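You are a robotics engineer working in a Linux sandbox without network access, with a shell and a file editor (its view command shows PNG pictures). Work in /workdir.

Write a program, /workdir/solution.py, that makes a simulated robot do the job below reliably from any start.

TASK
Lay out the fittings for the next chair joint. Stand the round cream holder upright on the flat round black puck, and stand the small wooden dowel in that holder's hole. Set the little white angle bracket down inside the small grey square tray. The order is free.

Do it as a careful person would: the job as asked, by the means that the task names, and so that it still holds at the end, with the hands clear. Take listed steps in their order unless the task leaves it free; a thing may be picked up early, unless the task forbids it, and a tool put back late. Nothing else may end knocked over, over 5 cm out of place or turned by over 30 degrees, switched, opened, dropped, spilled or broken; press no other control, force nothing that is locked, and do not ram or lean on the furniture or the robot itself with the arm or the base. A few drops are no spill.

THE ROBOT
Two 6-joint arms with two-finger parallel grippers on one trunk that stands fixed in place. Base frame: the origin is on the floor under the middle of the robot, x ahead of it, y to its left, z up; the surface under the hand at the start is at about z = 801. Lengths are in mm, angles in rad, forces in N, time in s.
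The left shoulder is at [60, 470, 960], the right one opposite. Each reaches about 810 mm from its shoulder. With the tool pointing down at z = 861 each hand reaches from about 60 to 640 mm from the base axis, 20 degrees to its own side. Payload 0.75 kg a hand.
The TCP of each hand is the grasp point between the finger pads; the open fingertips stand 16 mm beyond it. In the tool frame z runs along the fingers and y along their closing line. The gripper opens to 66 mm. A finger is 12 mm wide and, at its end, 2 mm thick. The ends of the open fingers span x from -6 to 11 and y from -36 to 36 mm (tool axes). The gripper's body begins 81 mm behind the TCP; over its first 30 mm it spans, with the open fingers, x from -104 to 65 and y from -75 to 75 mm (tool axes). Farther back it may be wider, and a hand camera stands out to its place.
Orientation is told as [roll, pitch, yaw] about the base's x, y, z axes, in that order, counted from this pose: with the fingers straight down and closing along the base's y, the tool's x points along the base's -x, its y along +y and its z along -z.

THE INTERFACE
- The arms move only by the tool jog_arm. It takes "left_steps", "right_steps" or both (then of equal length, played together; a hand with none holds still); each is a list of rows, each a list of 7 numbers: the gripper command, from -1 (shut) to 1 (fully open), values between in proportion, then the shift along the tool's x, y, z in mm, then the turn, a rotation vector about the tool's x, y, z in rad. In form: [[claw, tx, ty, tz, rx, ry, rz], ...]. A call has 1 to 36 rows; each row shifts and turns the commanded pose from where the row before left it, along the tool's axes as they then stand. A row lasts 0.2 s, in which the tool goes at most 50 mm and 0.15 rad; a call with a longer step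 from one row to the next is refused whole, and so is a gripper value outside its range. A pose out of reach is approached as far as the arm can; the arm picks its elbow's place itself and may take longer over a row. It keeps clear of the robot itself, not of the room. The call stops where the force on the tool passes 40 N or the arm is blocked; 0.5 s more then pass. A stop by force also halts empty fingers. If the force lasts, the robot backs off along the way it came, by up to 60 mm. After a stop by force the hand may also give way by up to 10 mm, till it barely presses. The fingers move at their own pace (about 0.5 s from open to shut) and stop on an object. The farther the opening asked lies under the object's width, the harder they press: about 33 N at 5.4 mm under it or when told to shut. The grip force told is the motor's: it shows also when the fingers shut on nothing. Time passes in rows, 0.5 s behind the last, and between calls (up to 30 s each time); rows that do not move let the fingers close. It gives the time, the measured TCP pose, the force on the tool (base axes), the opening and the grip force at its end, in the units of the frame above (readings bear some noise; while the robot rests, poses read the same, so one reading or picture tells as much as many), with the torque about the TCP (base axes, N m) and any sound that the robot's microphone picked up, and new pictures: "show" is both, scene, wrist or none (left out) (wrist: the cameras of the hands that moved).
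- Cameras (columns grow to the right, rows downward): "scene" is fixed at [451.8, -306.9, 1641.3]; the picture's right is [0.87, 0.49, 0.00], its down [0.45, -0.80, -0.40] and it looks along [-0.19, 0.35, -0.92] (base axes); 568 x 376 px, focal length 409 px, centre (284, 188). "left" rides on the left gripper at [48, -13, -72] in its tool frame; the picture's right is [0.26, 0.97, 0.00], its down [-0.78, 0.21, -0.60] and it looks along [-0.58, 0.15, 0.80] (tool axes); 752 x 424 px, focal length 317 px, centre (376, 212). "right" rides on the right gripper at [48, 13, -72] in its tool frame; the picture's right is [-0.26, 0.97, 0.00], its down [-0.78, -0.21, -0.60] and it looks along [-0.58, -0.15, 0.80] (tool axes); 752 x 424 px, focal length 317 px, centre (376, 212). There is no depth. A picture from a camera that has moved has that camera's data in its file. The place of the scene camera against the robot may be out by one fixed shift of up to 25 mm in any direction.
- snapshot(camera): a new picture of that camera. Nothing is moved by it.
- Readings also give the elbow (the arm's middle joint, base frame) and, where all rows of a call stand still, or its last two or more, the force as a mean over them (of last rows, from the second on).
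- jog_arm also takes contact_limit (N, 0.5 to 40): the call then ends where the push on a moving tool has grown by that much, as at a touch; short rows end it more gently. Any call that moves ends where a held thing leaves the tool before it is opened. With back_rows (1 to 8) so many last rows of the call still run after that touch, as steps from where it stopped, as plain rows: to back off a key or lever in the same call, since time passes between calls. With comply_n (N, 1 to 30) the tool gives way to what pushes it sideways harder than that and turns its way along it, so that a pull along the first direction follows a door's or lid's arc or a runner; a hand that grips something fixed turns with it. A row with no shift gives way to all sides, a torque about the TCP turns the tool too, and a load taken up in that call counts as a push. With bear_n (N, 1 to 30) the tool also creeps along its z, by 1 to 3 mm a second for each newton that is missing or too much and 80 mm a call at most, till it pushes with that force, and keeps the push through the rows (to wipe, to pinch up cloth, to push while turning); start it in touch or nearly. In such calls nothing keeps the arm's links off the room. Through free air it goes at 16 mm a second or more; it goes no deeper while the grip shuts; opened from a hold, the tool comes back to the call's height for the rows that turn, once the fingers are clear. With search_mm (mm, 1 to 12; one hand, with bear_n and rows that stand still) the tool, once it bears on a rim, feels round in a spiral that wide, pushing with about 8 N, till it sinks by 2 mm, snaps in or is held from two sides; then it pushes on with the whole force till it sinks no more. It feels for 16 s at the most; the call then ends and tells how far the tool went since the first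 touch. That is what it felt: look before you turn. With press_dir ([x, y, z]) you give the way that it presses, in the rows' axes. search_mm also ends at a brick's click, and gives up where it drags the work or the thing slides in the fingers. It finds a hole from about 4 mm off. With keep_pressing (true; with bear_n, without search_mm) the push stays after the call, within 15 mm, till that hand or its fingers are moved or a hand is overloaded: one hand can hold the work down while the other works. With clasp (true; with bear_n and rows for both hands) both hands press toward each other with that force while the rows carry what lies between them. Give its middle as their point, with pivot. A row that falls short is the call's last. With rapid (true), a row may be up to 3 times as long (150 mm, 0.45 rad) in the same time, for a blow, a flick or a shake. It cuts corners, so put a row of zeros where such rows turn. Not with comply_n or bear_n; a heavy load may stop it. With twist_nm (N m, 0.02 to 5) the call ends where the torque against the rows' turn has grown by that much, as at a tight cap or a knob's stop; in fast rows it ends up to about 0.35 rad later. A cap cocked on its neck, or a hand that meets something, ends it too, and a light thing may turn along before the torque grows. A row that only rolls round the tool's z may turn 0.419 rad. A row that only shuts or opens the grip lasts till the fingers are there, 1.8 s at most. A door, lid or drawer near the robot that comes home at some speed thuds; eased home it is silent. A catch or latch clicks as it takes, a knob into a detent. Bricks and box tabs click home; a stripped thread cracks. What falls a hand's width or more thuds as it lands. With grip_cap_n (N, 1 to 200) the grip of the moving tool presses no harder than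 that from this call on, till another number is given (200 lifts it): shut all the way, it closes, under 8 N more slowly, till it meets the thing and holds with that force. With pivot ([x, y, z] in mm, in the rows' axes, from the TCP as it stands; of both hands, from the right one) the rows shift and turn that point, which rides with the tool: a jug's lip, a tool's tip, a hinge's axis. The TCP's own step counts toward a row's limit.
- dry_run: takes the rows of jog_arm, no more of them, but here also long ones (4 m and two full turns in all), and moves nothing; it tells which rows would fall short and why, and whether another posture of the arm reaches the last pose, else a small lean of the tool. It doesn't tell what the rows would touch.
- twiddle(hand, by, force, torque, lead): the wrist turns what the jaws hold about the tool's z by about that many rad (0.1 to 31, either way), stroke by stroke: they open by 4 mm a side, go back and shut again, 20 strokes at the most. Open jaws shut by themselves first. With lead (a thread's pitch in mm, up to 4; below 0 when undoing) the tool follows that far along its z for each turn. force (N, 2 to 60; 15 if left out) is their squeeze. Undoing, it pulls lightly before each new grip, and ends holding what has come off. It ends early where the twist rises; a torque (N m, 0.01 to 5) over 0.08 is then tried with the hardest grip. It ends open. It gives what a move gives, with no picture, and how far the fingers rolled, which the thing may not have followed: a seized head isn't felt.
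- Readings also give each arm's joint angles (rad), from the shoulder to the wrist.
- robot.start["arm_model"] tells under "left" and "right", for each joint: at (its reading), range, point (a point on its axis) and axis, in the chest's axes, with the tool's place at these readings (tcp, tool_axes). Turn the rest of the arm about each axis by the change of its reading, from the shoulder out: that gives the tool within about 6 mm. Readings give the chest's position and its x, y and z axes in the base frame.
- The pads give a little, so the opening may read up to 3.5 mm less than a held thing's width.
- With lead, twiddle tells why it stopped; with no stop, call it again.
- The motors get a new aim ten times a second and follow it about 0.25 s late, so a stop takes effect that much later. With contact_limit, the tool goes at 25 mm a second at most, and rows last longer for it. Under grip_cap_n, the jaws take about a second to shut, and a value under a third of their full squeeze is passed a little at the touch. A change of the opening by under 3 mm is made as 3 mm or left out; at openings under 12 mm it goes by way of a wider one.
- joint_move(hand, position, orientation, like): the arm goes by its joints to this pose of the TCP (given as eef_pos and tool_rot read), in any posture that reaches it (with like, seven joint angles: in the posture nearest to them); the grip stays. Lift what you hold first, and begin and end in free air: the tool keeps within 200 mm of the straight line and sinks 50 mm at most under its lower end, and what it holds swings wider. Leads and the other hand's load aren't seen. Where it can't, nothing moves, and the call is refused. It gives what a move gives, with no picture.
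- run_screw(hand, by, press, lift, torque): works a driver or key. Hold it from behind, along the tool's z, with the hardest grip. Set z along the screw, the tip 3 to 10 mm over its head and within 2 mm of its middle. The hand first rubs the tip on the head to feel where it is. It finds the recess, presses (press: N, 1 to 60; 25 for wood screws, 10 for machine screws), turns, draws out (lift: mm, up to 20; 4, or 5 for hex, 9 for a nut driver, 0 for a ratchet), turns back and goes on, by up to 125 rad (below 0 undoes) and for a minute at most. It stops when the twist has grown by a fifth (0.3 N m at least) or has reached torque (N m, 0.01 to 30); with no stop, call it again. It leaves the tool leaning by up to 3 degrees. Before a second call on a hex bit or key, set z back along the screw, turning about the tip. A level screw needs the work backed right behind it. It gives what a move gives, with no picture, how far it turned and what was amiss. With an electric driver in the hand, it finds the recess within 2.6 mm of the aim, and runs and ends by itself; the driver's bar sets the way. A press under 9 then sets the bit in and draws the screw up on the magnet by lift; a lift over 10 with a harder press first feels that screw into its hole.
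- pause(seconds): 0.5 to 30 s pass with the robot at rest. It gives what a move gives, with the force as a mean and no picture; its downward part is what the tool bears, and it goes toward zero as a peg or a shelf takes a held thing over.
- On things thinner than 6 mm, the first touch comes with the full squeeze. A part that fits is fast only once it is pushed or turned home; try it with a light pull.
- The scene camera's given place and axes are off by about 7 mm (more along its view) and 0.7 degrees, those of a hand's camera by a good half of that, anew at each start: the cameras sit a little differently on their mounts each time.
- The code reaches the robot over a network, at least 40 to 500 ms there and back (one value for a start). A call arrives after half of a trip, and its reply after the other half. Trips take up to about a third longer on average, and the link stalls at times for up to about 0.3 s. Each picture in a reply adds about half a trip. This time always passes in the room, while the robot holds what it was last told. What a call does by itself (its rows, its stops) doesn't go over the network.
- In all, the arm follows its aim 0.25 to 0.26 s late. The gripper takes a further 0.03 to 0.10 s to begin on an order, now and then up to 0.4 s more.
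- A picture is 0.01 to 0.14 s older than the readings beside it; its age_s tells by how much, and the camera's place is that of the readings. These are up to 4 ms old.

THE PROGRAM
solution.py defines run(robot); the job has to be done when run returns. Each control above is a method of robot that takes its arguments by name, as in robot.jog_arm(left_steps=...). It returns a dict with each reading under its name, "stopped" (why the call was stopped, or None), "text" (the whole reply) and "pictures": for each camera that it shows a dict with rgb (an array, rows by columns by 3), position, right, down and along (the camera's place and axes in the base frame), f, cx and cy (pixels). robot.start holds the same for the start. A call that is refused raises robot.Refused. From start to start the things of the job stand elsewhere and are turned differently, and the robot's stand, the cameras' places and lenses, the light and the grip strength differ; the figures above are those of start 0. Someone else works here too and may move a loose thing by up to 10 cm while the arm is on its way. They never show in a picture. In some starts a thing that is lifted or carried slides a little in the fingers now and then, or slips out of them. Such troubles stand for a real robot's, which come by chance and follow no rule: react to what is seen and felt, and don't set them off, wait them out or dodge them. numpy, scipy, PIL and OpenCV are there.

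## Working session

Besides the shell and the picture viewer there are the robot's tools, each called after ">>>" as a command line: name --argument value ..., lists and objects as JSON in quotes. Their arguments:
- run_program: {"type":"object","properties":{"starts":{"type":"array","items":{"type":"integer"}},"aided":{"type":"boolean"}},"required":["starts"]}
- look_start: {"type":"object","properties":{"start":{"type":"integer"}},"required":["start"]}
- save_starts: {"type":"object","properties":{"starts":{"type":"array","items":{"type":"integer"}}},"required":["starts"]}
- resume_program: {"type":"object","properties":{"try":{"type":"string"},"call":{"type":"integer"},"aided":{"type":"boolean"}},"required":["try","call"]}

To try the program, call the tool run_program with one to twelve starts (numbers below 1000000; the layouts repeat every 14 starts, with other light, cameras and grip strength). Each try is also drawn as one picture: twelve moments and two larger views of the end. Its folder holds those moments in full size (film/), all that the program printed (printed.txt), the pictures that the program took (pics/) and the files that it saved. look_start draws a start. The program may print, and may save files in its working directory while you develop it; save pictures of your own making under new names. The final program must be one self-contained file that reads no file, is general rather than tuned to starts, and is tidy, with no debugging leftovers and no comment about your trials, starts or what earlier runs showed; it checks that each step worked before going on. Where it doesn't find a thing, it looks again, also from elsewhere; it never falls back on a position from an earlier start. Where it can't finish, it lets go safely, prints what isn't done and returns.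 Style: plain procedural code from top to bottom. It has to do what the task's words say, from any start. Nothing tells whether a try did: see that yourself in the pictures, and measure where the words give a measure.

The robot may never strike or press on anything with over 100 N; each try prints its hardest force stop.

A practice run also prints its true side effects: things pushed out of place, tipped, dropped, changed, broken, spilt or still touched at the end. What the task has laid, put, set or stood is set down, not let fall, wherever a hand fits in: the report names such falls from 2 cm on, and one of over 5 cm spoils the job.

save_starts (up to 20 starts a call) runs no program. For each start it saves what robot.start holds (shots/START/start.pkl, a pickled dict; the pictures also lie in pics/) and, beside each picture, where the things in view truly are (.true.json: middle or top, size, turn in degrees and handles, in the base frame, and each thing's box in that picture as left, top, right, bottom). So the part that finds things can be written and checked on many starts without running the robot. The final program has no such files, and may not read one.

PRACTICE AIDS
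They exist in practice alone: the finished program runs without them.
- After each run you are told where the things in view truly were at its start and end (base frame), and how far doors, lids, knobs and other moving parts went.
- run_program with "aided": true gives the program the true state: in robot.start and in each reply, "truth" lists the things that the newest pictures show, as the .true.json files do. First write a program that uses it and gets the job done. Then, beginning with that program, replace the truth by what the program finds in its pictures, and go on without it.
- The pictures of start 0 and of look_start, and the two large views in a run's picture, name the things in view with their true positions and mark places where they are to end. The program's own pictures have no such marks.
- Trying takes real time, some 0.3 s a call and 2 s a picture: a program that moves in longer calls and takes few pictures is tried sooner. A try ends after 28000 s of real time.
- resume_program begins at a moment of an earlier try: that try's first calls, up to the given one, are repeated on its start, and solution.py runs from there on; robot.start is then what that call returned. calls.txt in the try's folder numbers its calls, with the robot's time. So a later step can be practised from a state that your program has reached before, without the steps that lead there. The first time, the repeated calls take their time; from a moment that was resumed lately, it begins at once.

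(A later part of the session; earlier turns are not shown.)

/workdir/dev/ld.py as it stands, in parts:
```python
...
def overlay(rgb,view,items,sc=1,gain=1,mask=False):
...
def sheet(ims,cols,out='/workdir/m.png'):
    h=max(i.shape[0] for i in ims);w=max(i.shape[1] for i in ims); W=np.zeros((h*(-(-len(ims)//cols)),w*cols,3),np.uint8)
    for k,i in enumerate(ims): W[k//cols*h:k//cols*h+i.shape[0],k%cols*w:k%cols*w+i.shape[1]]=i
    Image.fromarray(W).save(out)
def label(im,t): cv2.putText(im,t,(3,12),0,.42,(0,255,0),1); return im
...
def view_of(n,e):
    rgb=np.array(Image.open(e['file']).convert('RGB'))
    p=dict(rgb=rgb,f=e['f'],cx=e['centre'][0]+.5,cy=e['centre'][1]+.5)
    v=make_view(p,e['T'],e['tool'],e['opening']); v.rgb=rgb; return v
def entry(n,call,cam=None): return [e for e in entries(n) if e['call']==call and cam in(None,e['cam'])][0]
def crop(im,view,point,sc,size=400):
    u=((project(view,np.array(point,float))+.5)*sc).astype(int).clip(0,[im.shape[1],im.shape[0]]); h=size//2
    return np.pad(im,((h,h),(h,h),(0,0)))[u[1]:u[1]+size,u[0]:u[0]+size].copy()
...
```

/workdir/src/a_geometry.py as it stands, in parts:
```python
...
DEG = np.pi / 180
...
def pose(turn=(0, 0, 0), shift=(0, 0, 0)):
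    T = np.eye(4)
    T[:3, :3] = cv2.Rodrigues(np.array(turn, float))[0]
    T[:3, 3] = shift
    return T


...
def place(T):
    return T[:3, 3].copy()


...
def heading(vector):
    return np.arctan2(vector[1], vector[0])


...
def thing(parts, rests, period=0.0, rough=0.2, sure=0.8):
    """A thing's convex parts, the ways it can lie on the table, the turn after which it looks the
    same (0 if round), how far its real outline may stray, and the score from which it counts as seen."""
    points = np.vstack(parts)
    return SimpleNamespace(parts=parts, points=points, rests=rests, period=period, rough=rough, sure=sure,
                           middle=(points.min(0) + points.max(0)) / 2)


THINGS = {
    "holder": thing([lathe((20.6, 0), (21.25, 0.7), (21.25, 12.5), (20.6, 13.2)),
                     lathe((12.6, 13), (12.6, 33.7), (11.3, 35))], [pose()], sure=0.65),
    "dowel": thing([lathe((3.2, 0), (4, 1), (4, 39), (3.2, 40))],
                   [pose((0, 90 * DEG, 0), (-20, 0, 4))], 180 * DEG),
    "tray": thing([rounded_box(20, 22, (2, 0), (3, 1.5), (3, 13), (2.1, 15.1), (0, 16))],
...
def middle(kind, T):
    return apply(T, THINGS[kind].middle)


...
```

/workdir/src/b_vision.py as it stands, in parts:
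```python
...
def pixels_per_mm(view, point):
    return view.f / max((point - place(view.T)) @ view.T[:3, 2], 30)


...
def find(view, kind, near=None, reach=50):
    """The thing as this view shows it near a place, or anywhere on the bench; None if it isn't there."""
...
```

View /workdir/m.png

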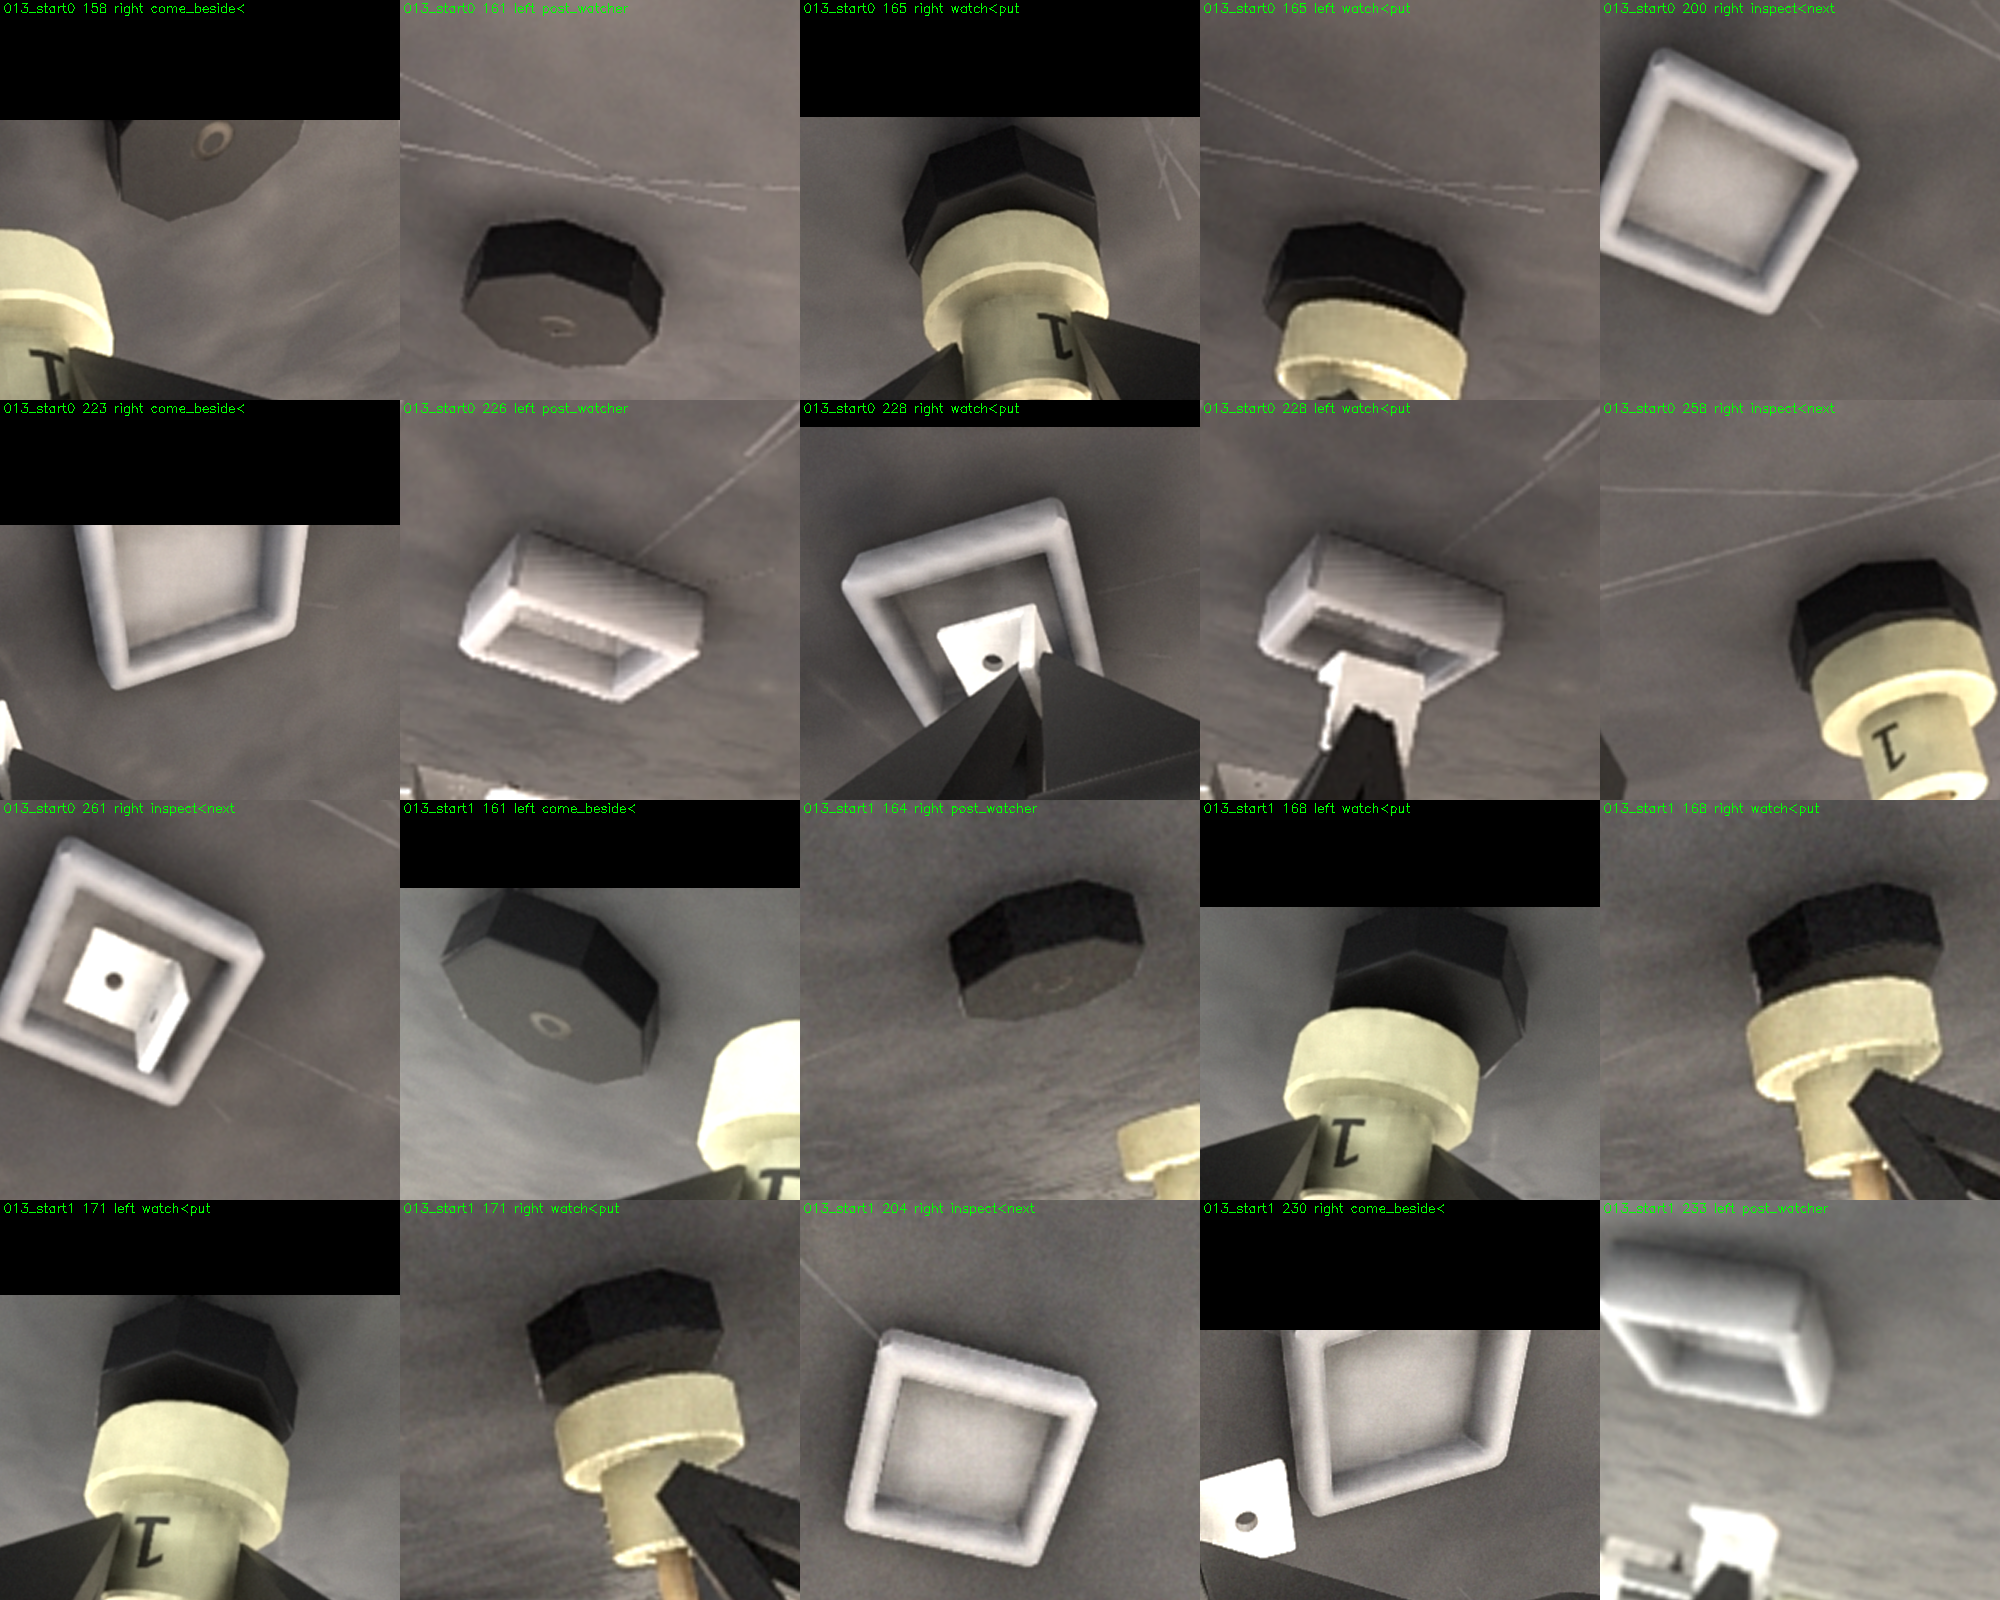

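```bash
cd /workdir/dev; cat > d3.py <<'EOF'
from ld import *
ims=[]
def poly(n,R,h): return np.array([[R*np.cos(a),R*np.sin(a),z] for z in (0,h) for a in np.arange(n)*2*np.pi/n])
for run,call in (('013_start0',161),('013_start1',161),('013_start1',164)):
    e=entry(run,call); v=view_of(run,e)
    for n in (8,9,10):
        THINGS['puck']=thing([poly(n,24,14)],[pose()],360/n*DEG,rough=.3,sure=.5)
        f=find(v,'puck',place(e['at']['puck'])); c=middle('puck',f.T); sc=np.clip(6/pixels_per_mm(v,c),1,5)
        print(run,call,n,f.score,c-e['truth']['puck']['centre'],heading(f.T[:,0])/DEG-e['truth']['puck']['yaw'],f.tilt/DEG)
        ims.append(label(crop(overlay(v.rgb,v,[(THINGS['puck'].parts,f.T,(255,0,0))],sc=sc,gain=2),v,c,sc,400),f"{n} {f.score:.2f}"))
    for k,call in {161:[],164:[]}.get(0,[]): pass
for run,call,k in (('013_start0',258,'holder'),('013_start0',200,'tray'),('013_start1',204,'tray')):
    e=entry(run,call); v=view_of(run,e); f=find(v,k,place(e['at'][k])); c=middle(k,f.T); sc=np.clip(5/pixels_per_mm(v,c),1,5)
    ims.append(label(crop(overlay(v.rgb,v,[(THINGS[k].parts,f.T,(255,0,0))],sc=sc,gain=1.2),v,c,sc,400),f"{k} {f.score:.2f}"))
sheet(ims,3)
EOF
python3 d3.py
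```

```text
013_start0 161 8 0.98512673 [ 4.95 -5.78 -0.43] -1.2701960453680279 [-0.69 -0.07 -0.  ]
013_start0 161 9 0.9530593 [ 4.78 -5.39  0.11] 9.965339235134302 [-0.64 -0.22  0.  ]
013_start0 161 10 0.9568236 [ 4.81 -5.42 -0.3 ] 9.339278180576791 [-0.92  0.12  0.  ]
013_start1 161 8 0.9854551 [-1.89 -9.61 -4.87] -91.65369786831607 [ 2.83 -1.83  0.  ]
013_start1 161 9 0.9557732 [ -0.75 -10.28  -5.37] -125.1315310102321 [ 3.41 -1.89  0.  ]
013_start1 161 10 0.971054 [ -0.42 -11.37  -6.42] -124.45326041410607 [ 3.32 -1.84  0.  ]
013_start1 164 8 0.9287077 [ -8.62   5.88 -15.43] -134.5385499099428 [-2.31 -0.91 -0.  ]
013_start1 164 9 0.9138797 [ -2.76  22.56 -22.96] -119.13025912552689 [-1.93 -1.25 -0.  ]
013_start1 164 10 0.9237987 [ -3.31  22.67 -23.14] -109.28912844319672 [-2.17 -0.57  0.  ]
```

View /workdir/m.png

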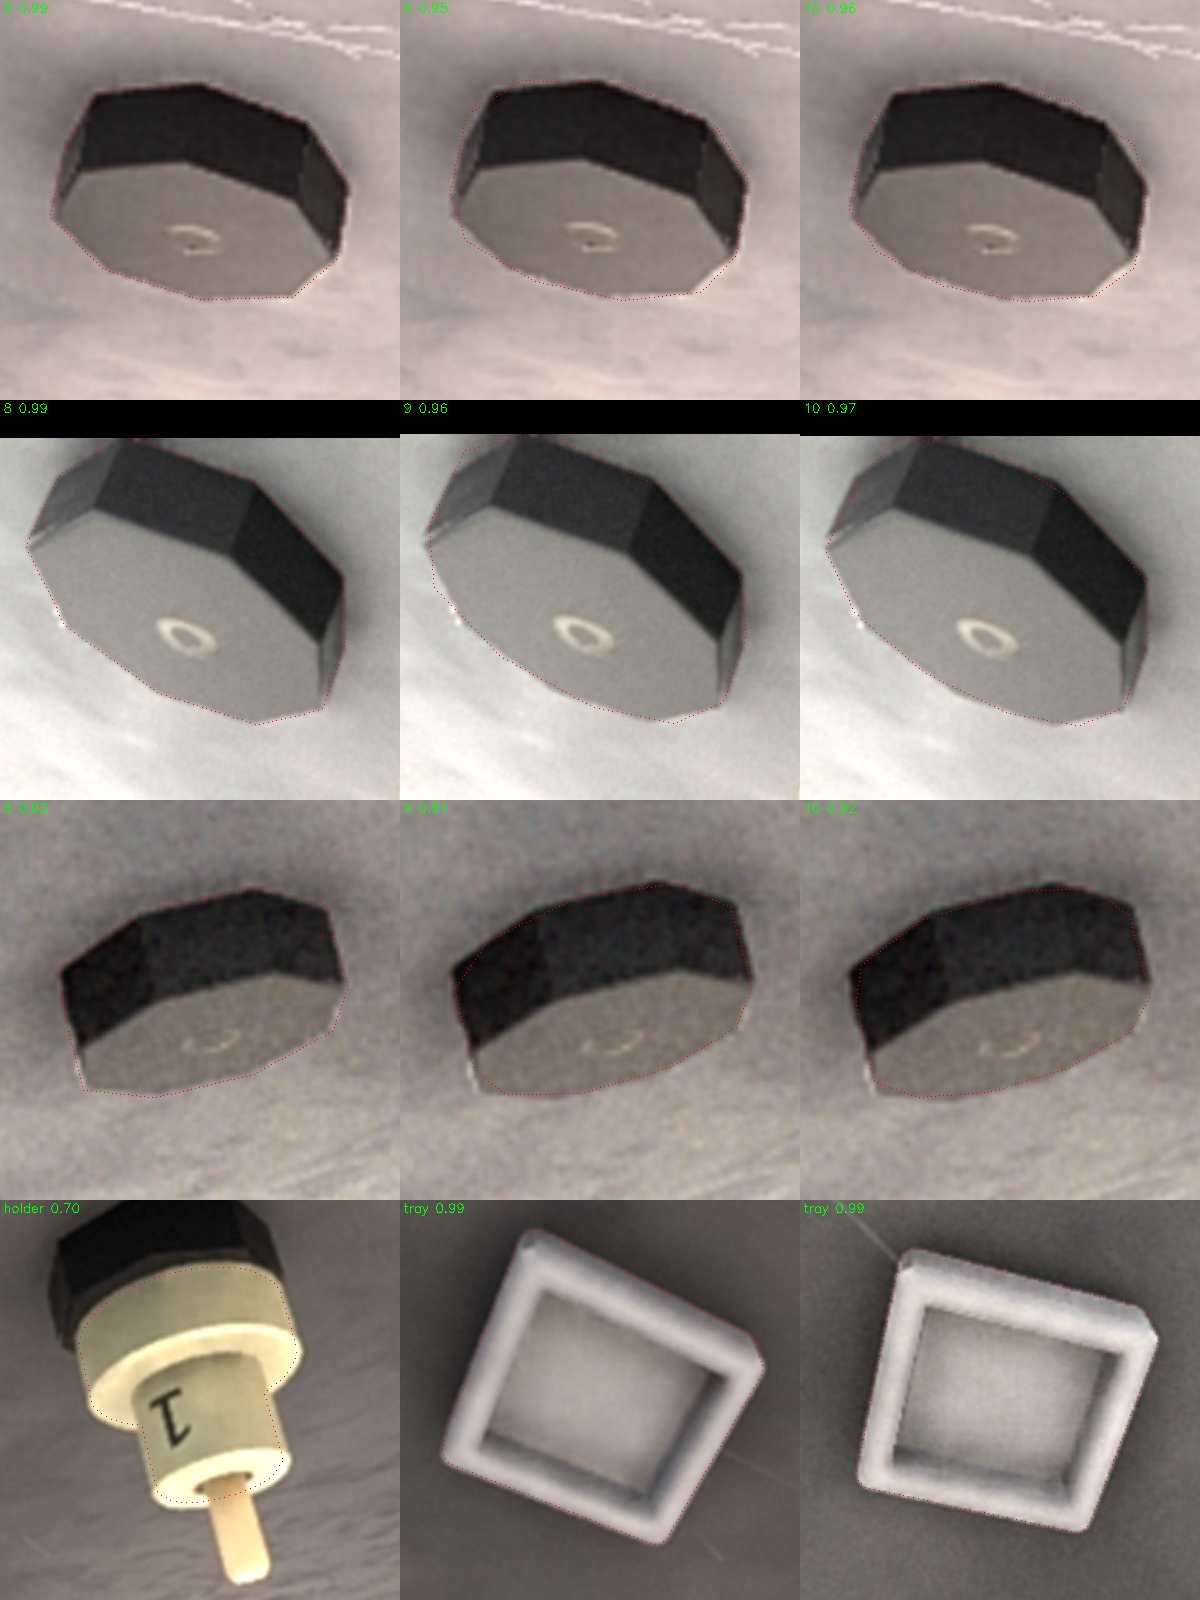

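```bash
cd /workdir; ls; wc -l src/*; cat build.sh; cat src/a_geometry.py src/b_vision.py
```

```text
build.sh
dev
m.png
m_scene.png
m_wrist.png
pics
runs
shots
solution.py
src
start0
  156 src/a_geometry.py
  239 src/b_vision.py
  183 src/c_motion.py
  172 src/d_plan.py
  340 src/e_work.py
  143 src/z_dev.py
 1233 total
#!/bin/sh
cd /workdir
if [ "$1" = final ]; then cat src/[a-y]_*.py > solution.py; else cat src/[a-z]_*.py > solution.py; fi
python3 -c "import ast;ast.parse(open('solution.py').read())"; wc -l solution.py
"""Stands the dowel in the holder and the holder on the puck, and sets the bracket in the tray.

Things are found by fitting their outlines to the pictures. The scene camera gives rough places,
a hand's camera guides that hand onto a thing, and the other hand watches while it is set down.
Poses are 4 x 4 matrices in the base frame; lengths are in mm and angles in rad.
"""
from functools import cache
from itertools import product
from types import SimpleNamespace

import cv2
import numpy as np
from numpy.linalg import inv, norm
from scipy.spatial import cKDTree
from scipy.spatial.transform import Rotation

DEG = np.pi / 180
UP = np.array([0.0, 0.0, 1.0])
FLAT = np.array([1.0, 1.0, 0.0])
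TABLE = 801.0
BENCH = np.array([[190.0, -430.0], [790.0, 430.0]])
SIDE = {"left": 1, "right": -1}
OTHER = {"left": "right", "right": "left"}
OPEN = 66.0


class Trouble(Exception):
    """A step did not work; the program lets go and takes a fresh look."""


# ---------------------------------------------------------------- poses and shapes

def pose(turn=(0, 0, 0), shift=(0, 0, 0)):
    T = np.eye(4)
    T[:3, :3] = cv2.Rodrigues(np.array(turn, float))[0]
    T[:3, 3] = shift
    return T


def about_z(angle):
    return pose((0, 0, angle))


def about_y(angle):
    return pose((0, angle, 0))


def place(T):
    return T[:3, 3].copy()


def turn_of(T):
    return Rotation.from_matrix(T[:3, :3]).as_rotvec()


def heading(vector):
    return np.arctan2(vector[1], vector[0])


def apply(T, points):
    return np.asarray(points, float) @ T[:3, :3].T + T[:3, 3]


def shifted(T, shift):
    T = T.copy()
    T[:3, 3] += shift
    return T


def turned(T, turn, pivot):
    return shifted(pose(turn) @ shifted(T, -pivot), pivot)


def between(A, B, share):
    step = inv(A) @ B
    return A @ pose(share * turn_of(step), share * place(step))


def leaning(yaw, lean):
    """The tool's orientation with its fingers leaning from straight down toward that heading."""
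    return about_z(yaw) @ about_y(np.pi - lean)


def grid(xs, ys, zs):
    return np.stack(np.meshgrid(xs, ys, zs), -1).reshape(-1, 3).astype(float)


def lathe(*rings):
    angles = np.arange(36) * 10 * DEG
    return np.array([[r * np.cos(a), r * np.sin(a), z] for r, z in rings for a in angles])


def rounded_box(x, y, *rings):
    return np.vstack([lathe(*rings) + corner for corner in grid((-x, x), (-y, y), [0])])


def thing(parts, rests, period=0.0, rough=0.2, sure=0.8):
    """A thing's convex parts, the ways it can lie on the table, the turn after which it looks the
    same (0 if round), how far its real outline may stray, and the score from which it counts as seen."""
    points = np.vstack(parts)
    return SimpleNamespace(parts=parts, points=points, rests=rests, period=period, rough=rough, sure=sure,
                           middle=(points.min(0) + points.max(0)) / 2)


THINGS = {
    "holder": thing([lathe((20.6, 0), (21.25, 0.7), (21.25, 12.5), (20.6, 13.2)),
                     lathe((12.6, 13), (12.6, 33.7), (11.3, 35))], [pose()], sure=0.65),
    "dowel": thing([lathe((3.2, 0), (4, 1), (4, 39), (3.2, 40))],
                   [pose((0, 90 * DEG, 0), (-20, 0, 4))], 180 * DEG),
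    "tray": thing([rounded_box(20, 22, (2, 0), (3, 1.5), (3, 13), (2.1, 15.1), (0, 16))],
                  [pose()], 180 * DEG, rough=0.4),
    "bracket": thing([grid((-11, 11), (-10, 10), (0, 3)), grid((-11, -8), (-10, 10), (0, 22))],
                     [pose(), pose((90 * DEG, 0, 0), (0, 11, 10)),
                      pose((0, 135 * DEG, 0), (0, 0, 17.7)) @ pose(shift=(11, 0, 0))], 360 * DEG),
    "puck": thing([lathe((23, 0), (23, 14))], [pose()], rough=0.7, sure=0.6),
}

# For each thing to be moved: what it goes onto, the heights over that base's foot at which it is let go
# and of the rim it has to pass, how well it must be centred, and its width in the fingers.
JOBS = {
    "dowel": SimpleNamespace(base="holder", seat=17.0, rim=35.0, sink=0.0, play=0.7, alike=True, width=8.0,
                             words="the dowel does not stand in the holder"),
    "holder": SimpleNamespace(base="puck", seat=14.0, rim=14.0, sink=6.0, play=1.5, alike=False, width=25.0,
                              words="the holder does not stand on the puck"),
    "bracket": SimpleNamespace(base="tray", seat=5.0, rim=16.0, sink=6.0, play=1.5, alike=False, width=3.0,
                               words="the bracket is not in the tray"),
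}


def middle(kind, T):
    return apply(T, THINGS[kind].middle)


def both_fingers(part, opening):
    part = part + (0, opening / 2, 0)
    return [part, part * (1, -1, 1)]


def finger_tips(opening):
    tip, root = grid((-1.3, 8.7), (0, 1.8), [15]), grid((-15.7, 17.3), (3.9, 18.6), [-26])
    return both_fingers(np.vstack([tip, root]), opening)


def fingers(opening):
    knuckle = np.vstack([grid((-14, 17), (3, 21), [-22]), grid((-18, 24), (3, 22), (-33, -42))])
    return finger_tips(opening) + both_fingers(np.vstack([knuckle, grid((-25, 15), (3, 30), [-65])]), opening)


@cache
def hand_points(opening):
    """Points spread over the fingers, and over the gripper's body and its camera."""
    tip, root = grid((-3, 9), (0, 2), [16]), grid((-18, 26), (2, 22), [-36])
    wedge = np.vstack([tip + share * (root - tip) for share in np.linspace(0, 1, 5)] + [root - (0, 0, 22)])
    body = grid(np.linspace(-104, 65, 10), np.linspace(-75, 75, 9), (-81, -111))
    camera = grid((30, 52, 70), (-32, 0, 32), (-64, -95))
    return np.vstack(both_fingers(wedge, opening)), np.vstack([body, camera])


# ---------------------------------------------------------------- seeing

def camera_pose(picture):
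    T = pose(shift=picture["position"])
    u, _, v = np.linalg.svd(np.array([picture["right"], picture["down"], picture["along"]], float).T)
    T[:3, :3] = u @ v
    return T


def project(view, points):
    ahead = (points - view.T[:3, 3]) @ view.T[:3, :3]
    return view.f * ahead[..., :2] / np.maximum(ahead[..., 2:], 1) + view.centre


def pixels_per_mm(view, point):
    return view.f / max((point - place(view.T)) @ view.T[:3, 2], 30)


def sample(image, pixels):
    flat = pixels.reshape(-1, 2).astype(np.float32)
    padded = np.resize(flat, (len(flat) // 1000 + 1, 1000, 2))
    return cv2.remap(image, padded, None, cv2.INTER_LINEAR).ravel()[:len(flat)].reshape(pixels.shape[:-1])


def on_bench(points, margin=0):
    return ((points[:, :2] > BENCH[0] - margin) & (points[:, :2] < BENCH[1] + margin)).all(1)


def altered(view, **changes):
    return SimpleNamespace(**{**vars(view), **changes})


def covered(view, parts, T, margin=3):
    """A copy of the view in which whatever lies behind these parts is left out."""
    free = view.free.copy()
    for part in parts:
        hull = cv2.convexHull(np.clip(project(view, apply(T, part)), -1e4, 1e4).round().astype(np.int32))
        cv2.fillConvexPoly(free, hull, 0)
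        cv2.polylines(free, [hull], True, 0, 2 * margin)
    return altered(view, free=free)


def make_view(picture, T, tool=None, opening=0):
    """A picture with its camera and, for each thing, a map that is 0 on the table and 1 or more on it."""
    rgb = cv2.GaussianBlur(picture["rgb"].astype(np.float32), (0, 0), 0.8)
    view = SimpleNamespace(T=T, f=picture["f"], centre=np.array([picture["cx"], picture["cy"]]) - 0.5,
                           free=np.pad(np.ones(np.subtract(rgb.shape[:2], 6), np.float32), 3),
                           floor=-np.inf, close=tool is not None)
    if view.close:
        view = covered(view, fingers(opening), tool)
    rows, columns = np.nonzero(view.free[::8, ::8])
    rays = np.c_[(8 * np.c_[columns, rows] - view.centre) / view.f, np.ones(len(rows))] @ T[:3, :3].T
    table = on_bench(place(T) + rays * (T[2, 3] - TABLE) / np.maximum(-rays[:, 2:], 1e-3))
    ground = np.median(rgb[8 * rows, 8 * columns][table if table.sum() > 50 else slice(None)], 0)
    red, green, blue = np.moveaxis(rgb - ground, 2, 0)
    light = (red + green + blue) / ground.sum()
    unit = 4 + 0.16 * ground.mean()
    yellow = ((red + green) / 2 - blue) / unit
    grey = light - np.maximum(yellow - 0.8, 0) * 1.5
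    view.maps = {"holder": yellow, "dowel": (red - blue) / (1.8 * unit) + 0.3 * light,
                 "bracket": grey / 0.9, "tray": grey / 0.45, "puck": -light / 0.17, "fingers": -light / 0.2}
    return view


def outline(view, parts, T, count):
    """About so many points on the silhouette of the parts, and its outward normals in the picture."""
    hulls = []
    for part in parts:
        points = apply(T, part)
        pixels = project(view, points)
        order = cv2.convexHull(pixels.astype(np.float32), returnPoints=False)[:, 0]
        sides = pixels[np.roll(order, -1)] - pixels[order]
        lengths = norm(sides, axis=1) + 1e-9
        hulls.append((points[order], pixels[order], sides[:, ::-1] * (1, -1) / lengths[:, None], lengths))
    step = sum(hull[3].sum() for hull in hulls) / count
    found = []
    for corners, _, normals, lengths in hulls:
        ends = np.cumsum(lengths)
        marks = np.arange(step / 2, ends[-1], step)
        side = np.searchsorted(ends, marks)
        rest = ((ends[side] - marks) / lengths[side])[:, None]
        points = rest * corners[side] + (1 - rest) * corners[(side + 1) % len(corners)]
        beyond = project(view, points) + normals[side] * 0.3 * step
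        outer = np.all([(beyond @ n.T - (p * n).sum(1)).max(1) > 0 for _, p, n, _ in hulls], 0)
        outer &= points[:, 2] > view.floor
        found.append((points[outer], normals[side][outer]))
    return map(np.vstack, zip(*found))


def match(view, kind, parts, T, shifts, blur, least=0.6, pull=0.0):
    """The best score (up to 1) that the outline gets at one of these shifts, and that shift.

    The score is the mean contrast across the outline, of which the share `least` has to be in sight.
    """
    points, normals = outline(view, parts, T, 60)
    across = normals * max(1.3, blur * pixels_per_mm(view, place(T)))
    pixels = project(view, points + shifts[:, None])
    contrast = sample(view.maps[kind], pixels - across) - sample(view.maps[kind], pixels + across)
    seen = sample(view.free, pixels - across) * sample(view.free, pixels + across)
    scores = (np.tanh(1.5 * contrast) * seen).sum(1) / np.maximum(seen.sum(1), least * len(points) + 1)
    best = np.argmax(scores - pull * norm(shifts, axis=1))
    return scores[best], shifts[best]


def snap(view, kind, parts, T, reach, least):
    """The shift, within reach, that lays the outline on the picture: first coarsely, then finely."""
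    shift = np.zeros(3)
    for span, step in ((reach, 1.5), (1.5, 0.5)):
        across = np.arange(-(span // step), span // step + 1) * step
        shifts = grid(across, across, 1.5 * across) @ view.T[:3, :3].T
        score, more = match(view, kind, parts, shifted(T, shift), shifts, 1.3 * step, least, pull=0.004)
        shift += more
    return score, shift


def edge_misfit(view, kind, parts, T, span):
    """Outline points, how far the picture's edge lies from each, how that changes with a shift, and weights."""
    points, normals = outline(view, parts, T, 160)
    pixels = project(view, points)
    scale = pixels_per_mm(view, place(T))
    span = max(1.5, span * scale)
    offsets = np.arange(-span - 1, span + 1.01, 0.5)
    line = pixels[:, None] + offsets[:, None] * normals[:, None]
    profile = sample(view.maps[kind], line)
    fall, offsets = profile[:, :-2] - profile[:, 2:], offsets[1:-1]
    peak = 1 + np.argmax((fall * np.exp(-0.5 * (offsets / span) ** 2))[:, 1:-1], 1)
    before, top, after = (fall[np.arange(len(peak)), peak + k] for k in (-1, 0, 1))
    misfit = offsets[peak] + np.clip((after - before) / np.maximum(2 * top - before - after, 1e-6), -2, 2) / 4
    weight = np.clip(top / 0.25, 0, 1) ** 2 * sample(view.free, line).min(1)
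    slope = np.stack([((project(view, points + e) - pixels) * normals).sum(1) for e in np.eye(3) * 0.1], 1)
    return points, misfit / scale, slope * 10 / scale, weight


def unknown(T, pivot, shift, turn, axes=None):
    """A pose to be fitted, with how far it may well be off (mm, degrees) along and about the given axes."""
    axes = np.kron(np.eye(2), np.eye(3) if axes is None else axes[:3, :3])
    spread = np.r_[np.broadcast_to(shift, 3), np.broadcast_to(turn, 3) * DEG]
    return SimpleNamespace(T=T, start=T, pivot=pivot, change=np.zeros(6),
                           stiffness=axes @ np.diag(spread ** -2.0) @ axes.T)


def sighting(view, kind, body, reach, least=0.6, camera=None, parts=None):
    """A thing's outline in one view; body and camera are the unknown poses that it depends on."""
    return SimpleNamespace(view=view, kind=kind, body=body, reach=reach, least=least, camera=camera, score=0.0,
                           parts=parts or THINGS[kind].parts, rough=0.2 if parts else THINGS[kind].rough)


def fit(sightings, unknowns):
    """Moves the unknown poses until the outlines lie on the edges in the pictures, and scores each sighting."""
    size = 6 * len(unknowns)
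    slot = {id(u): slice(6 * i, 6 * i + 6) for i, u in enumerate(unknowns)}
    for stage, span in enumerate((1.5, 1.5, 1.0, 1.0, 0.7, 0.7)):
        normal, pull = np.zeros((size, size)), np.zeros(size)
        for u in unknowns:
            normal[slot[id(u)], slot[id(u)]] = u.stiffness
            pull[slot[id(u)]] = -u.stiffness @ u.change
        for s in sightings:
            shift = np.zeros(3)
            if stage == 0:
                s.score, shift = snap(s.view, s.kind, s.parts, s.body.T, s.reach, s.least)
            if s.score < 0.35:
                continue
            points, misfit, slope, weight = edge_misfit(s.view, s.kind, s.parts, shifted(s.body.T, shift),
                                                        span + s.rough)
            pixel = 1 / pixels_per_mm(s.view, place(s.body.T))
            noise = np.hypot(s.rough, 0.5 * pixel)
            weight = weight / (1 + (misfit / (noise + 0.3 * span)) ** 2) / (2 * noise) ** 2
            rows = np.zeros((len(points), size))
            for u, sign in ((s.body, 1), (s.camera, -1)):
                if u:
                    rows[:, slot[id(u)]] = sign * np.c_[slope, np.cross(points - u.pivot, slope)]
            # Glare and blur make a whole outline look a little fatter or thinner; that tells nothing.
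            weights = np.diag(weight) - np.outer(weight, weight) / (weight.sum() + pixel ** -2)
            normal += rows.T @ weights @ rows
            pull += rows.T @ weights @ (misfit + slope @ shift)
        step = np.linalg.solve(normal, pull)
        for u in unknowns:
            u.change += step[slot[id(u)]]
            u.T = shifted(turned(u.start, u.change[3:], u.pivot), u.change[:3])
        for s in sightings:
            if s.camera:
                s.view.T = s.camera.T
    for s in sightings:
        s.score = match(s.view, s.kind, s.parts, s.body.T, np.zeros((1, 3)), 0.7 + s.rough, s.least)[0]


def refine(view, kind, T, reach, least=0.6, tilt=3.0):
    """Fits a thing that stands near this pose: its score, its pose, and by how much it seems tilted."""
    loose = 1 if view.close else 0.01
    body = unknown(T, middle(kind, T), (6, 6, 6 * loose), (tilt * loose, tilt * loose, 12))
    seen = sighting(view, kind, body, reach, least)
    fit([seen], [body])
    return SimpleNamespace(score=seen.score, T=body.T, tilt=body.change[3:] * FLAT)


def candidates(view, kind, spots):
    """Scores the thing in every way that it can lie, at those spots where the picture has its colour."""
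    item = THINGS[kind]
    width = 2 * int(5 * min(pixels_per_mm(view, spots.mean(0)), 3)) + 1
    colour = cv2.dilate(cv2.blur(view.maps[kind], (3, 3)) * view.free, np.ones((width, width)))
    spots = spots[sample(colour, project(view, spots + UP * middle(kind, item.rests[0])[2])) > 0.7]
    cells, cell_of = np.unique(spots[:, :2] // 50, axis=0, return_inverse=True)
    found = []
    for cell, (way, rest) in product(range(len(cells)), enumerate(item.rests)):
        near = np.random.default_rng(0).permutation(spots[cell_of.ravel() == cell])[:1500]
        for yaw in np.arange(0, max(item.period - 0.01, 0.01), 15 * DEG):
            T = shifted(about_z(yaw) @ rest, near.mean(0))
            score, shift = match(view, kind, item.parts, T, near - near.mean(0), 2.2)
            found.append((score - 0.03 * bool(way), shifted(T, shift), way))
            if score < 0.15:
                break
    return sorted(found, key=lambda entry: -entry[0])


def find(view, kind, near=None, reach=50):
    """The thing as this view shows it near a place, or anywhere on the bench; None if it isn't there."""
    low, high = BENCH + [[-30], [30]] if near is None else (near[:2] - reach, near[:2] + reach)
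    heights = TABLE + (np.arange(-24, 25, 8) if view.close else np.zeros(1))
    spots = grid(np.arange(low[0], high[0], 2), np.arange(low[1], high[1], 2), heights)
    best, least = None, THINGS[kind].sure
    for score, T, way in candidates(view, kind, spots)[:10]:
        if score > 0.4:
            found = refine(view, kind, T, 3)
            found.way, found.score = way, found.score - 0.03 * bool(way)
            if found.score > least:
                best, least = found, found.score
    return best


def find_mount(picture, tool, opening):
    """Where a hand's camera really sits on the tool, judged from how it sees the fingertips."""
    mount = inv(tool) @ camera_pose(picture)
    view = make_view(picture, camera_pose(picture), tool, opening)
    view = altered(view, T=mount, free=np.ones_like(view.free), floor=-15)
    tips = unknown(pose(), np.zeros(3), 5, 0.3)
    fit([sighting(view, "fingers", tips, 10.5, parts=finger_tips(opening))], [tips])
    return inv(tips.T) @ mount
```

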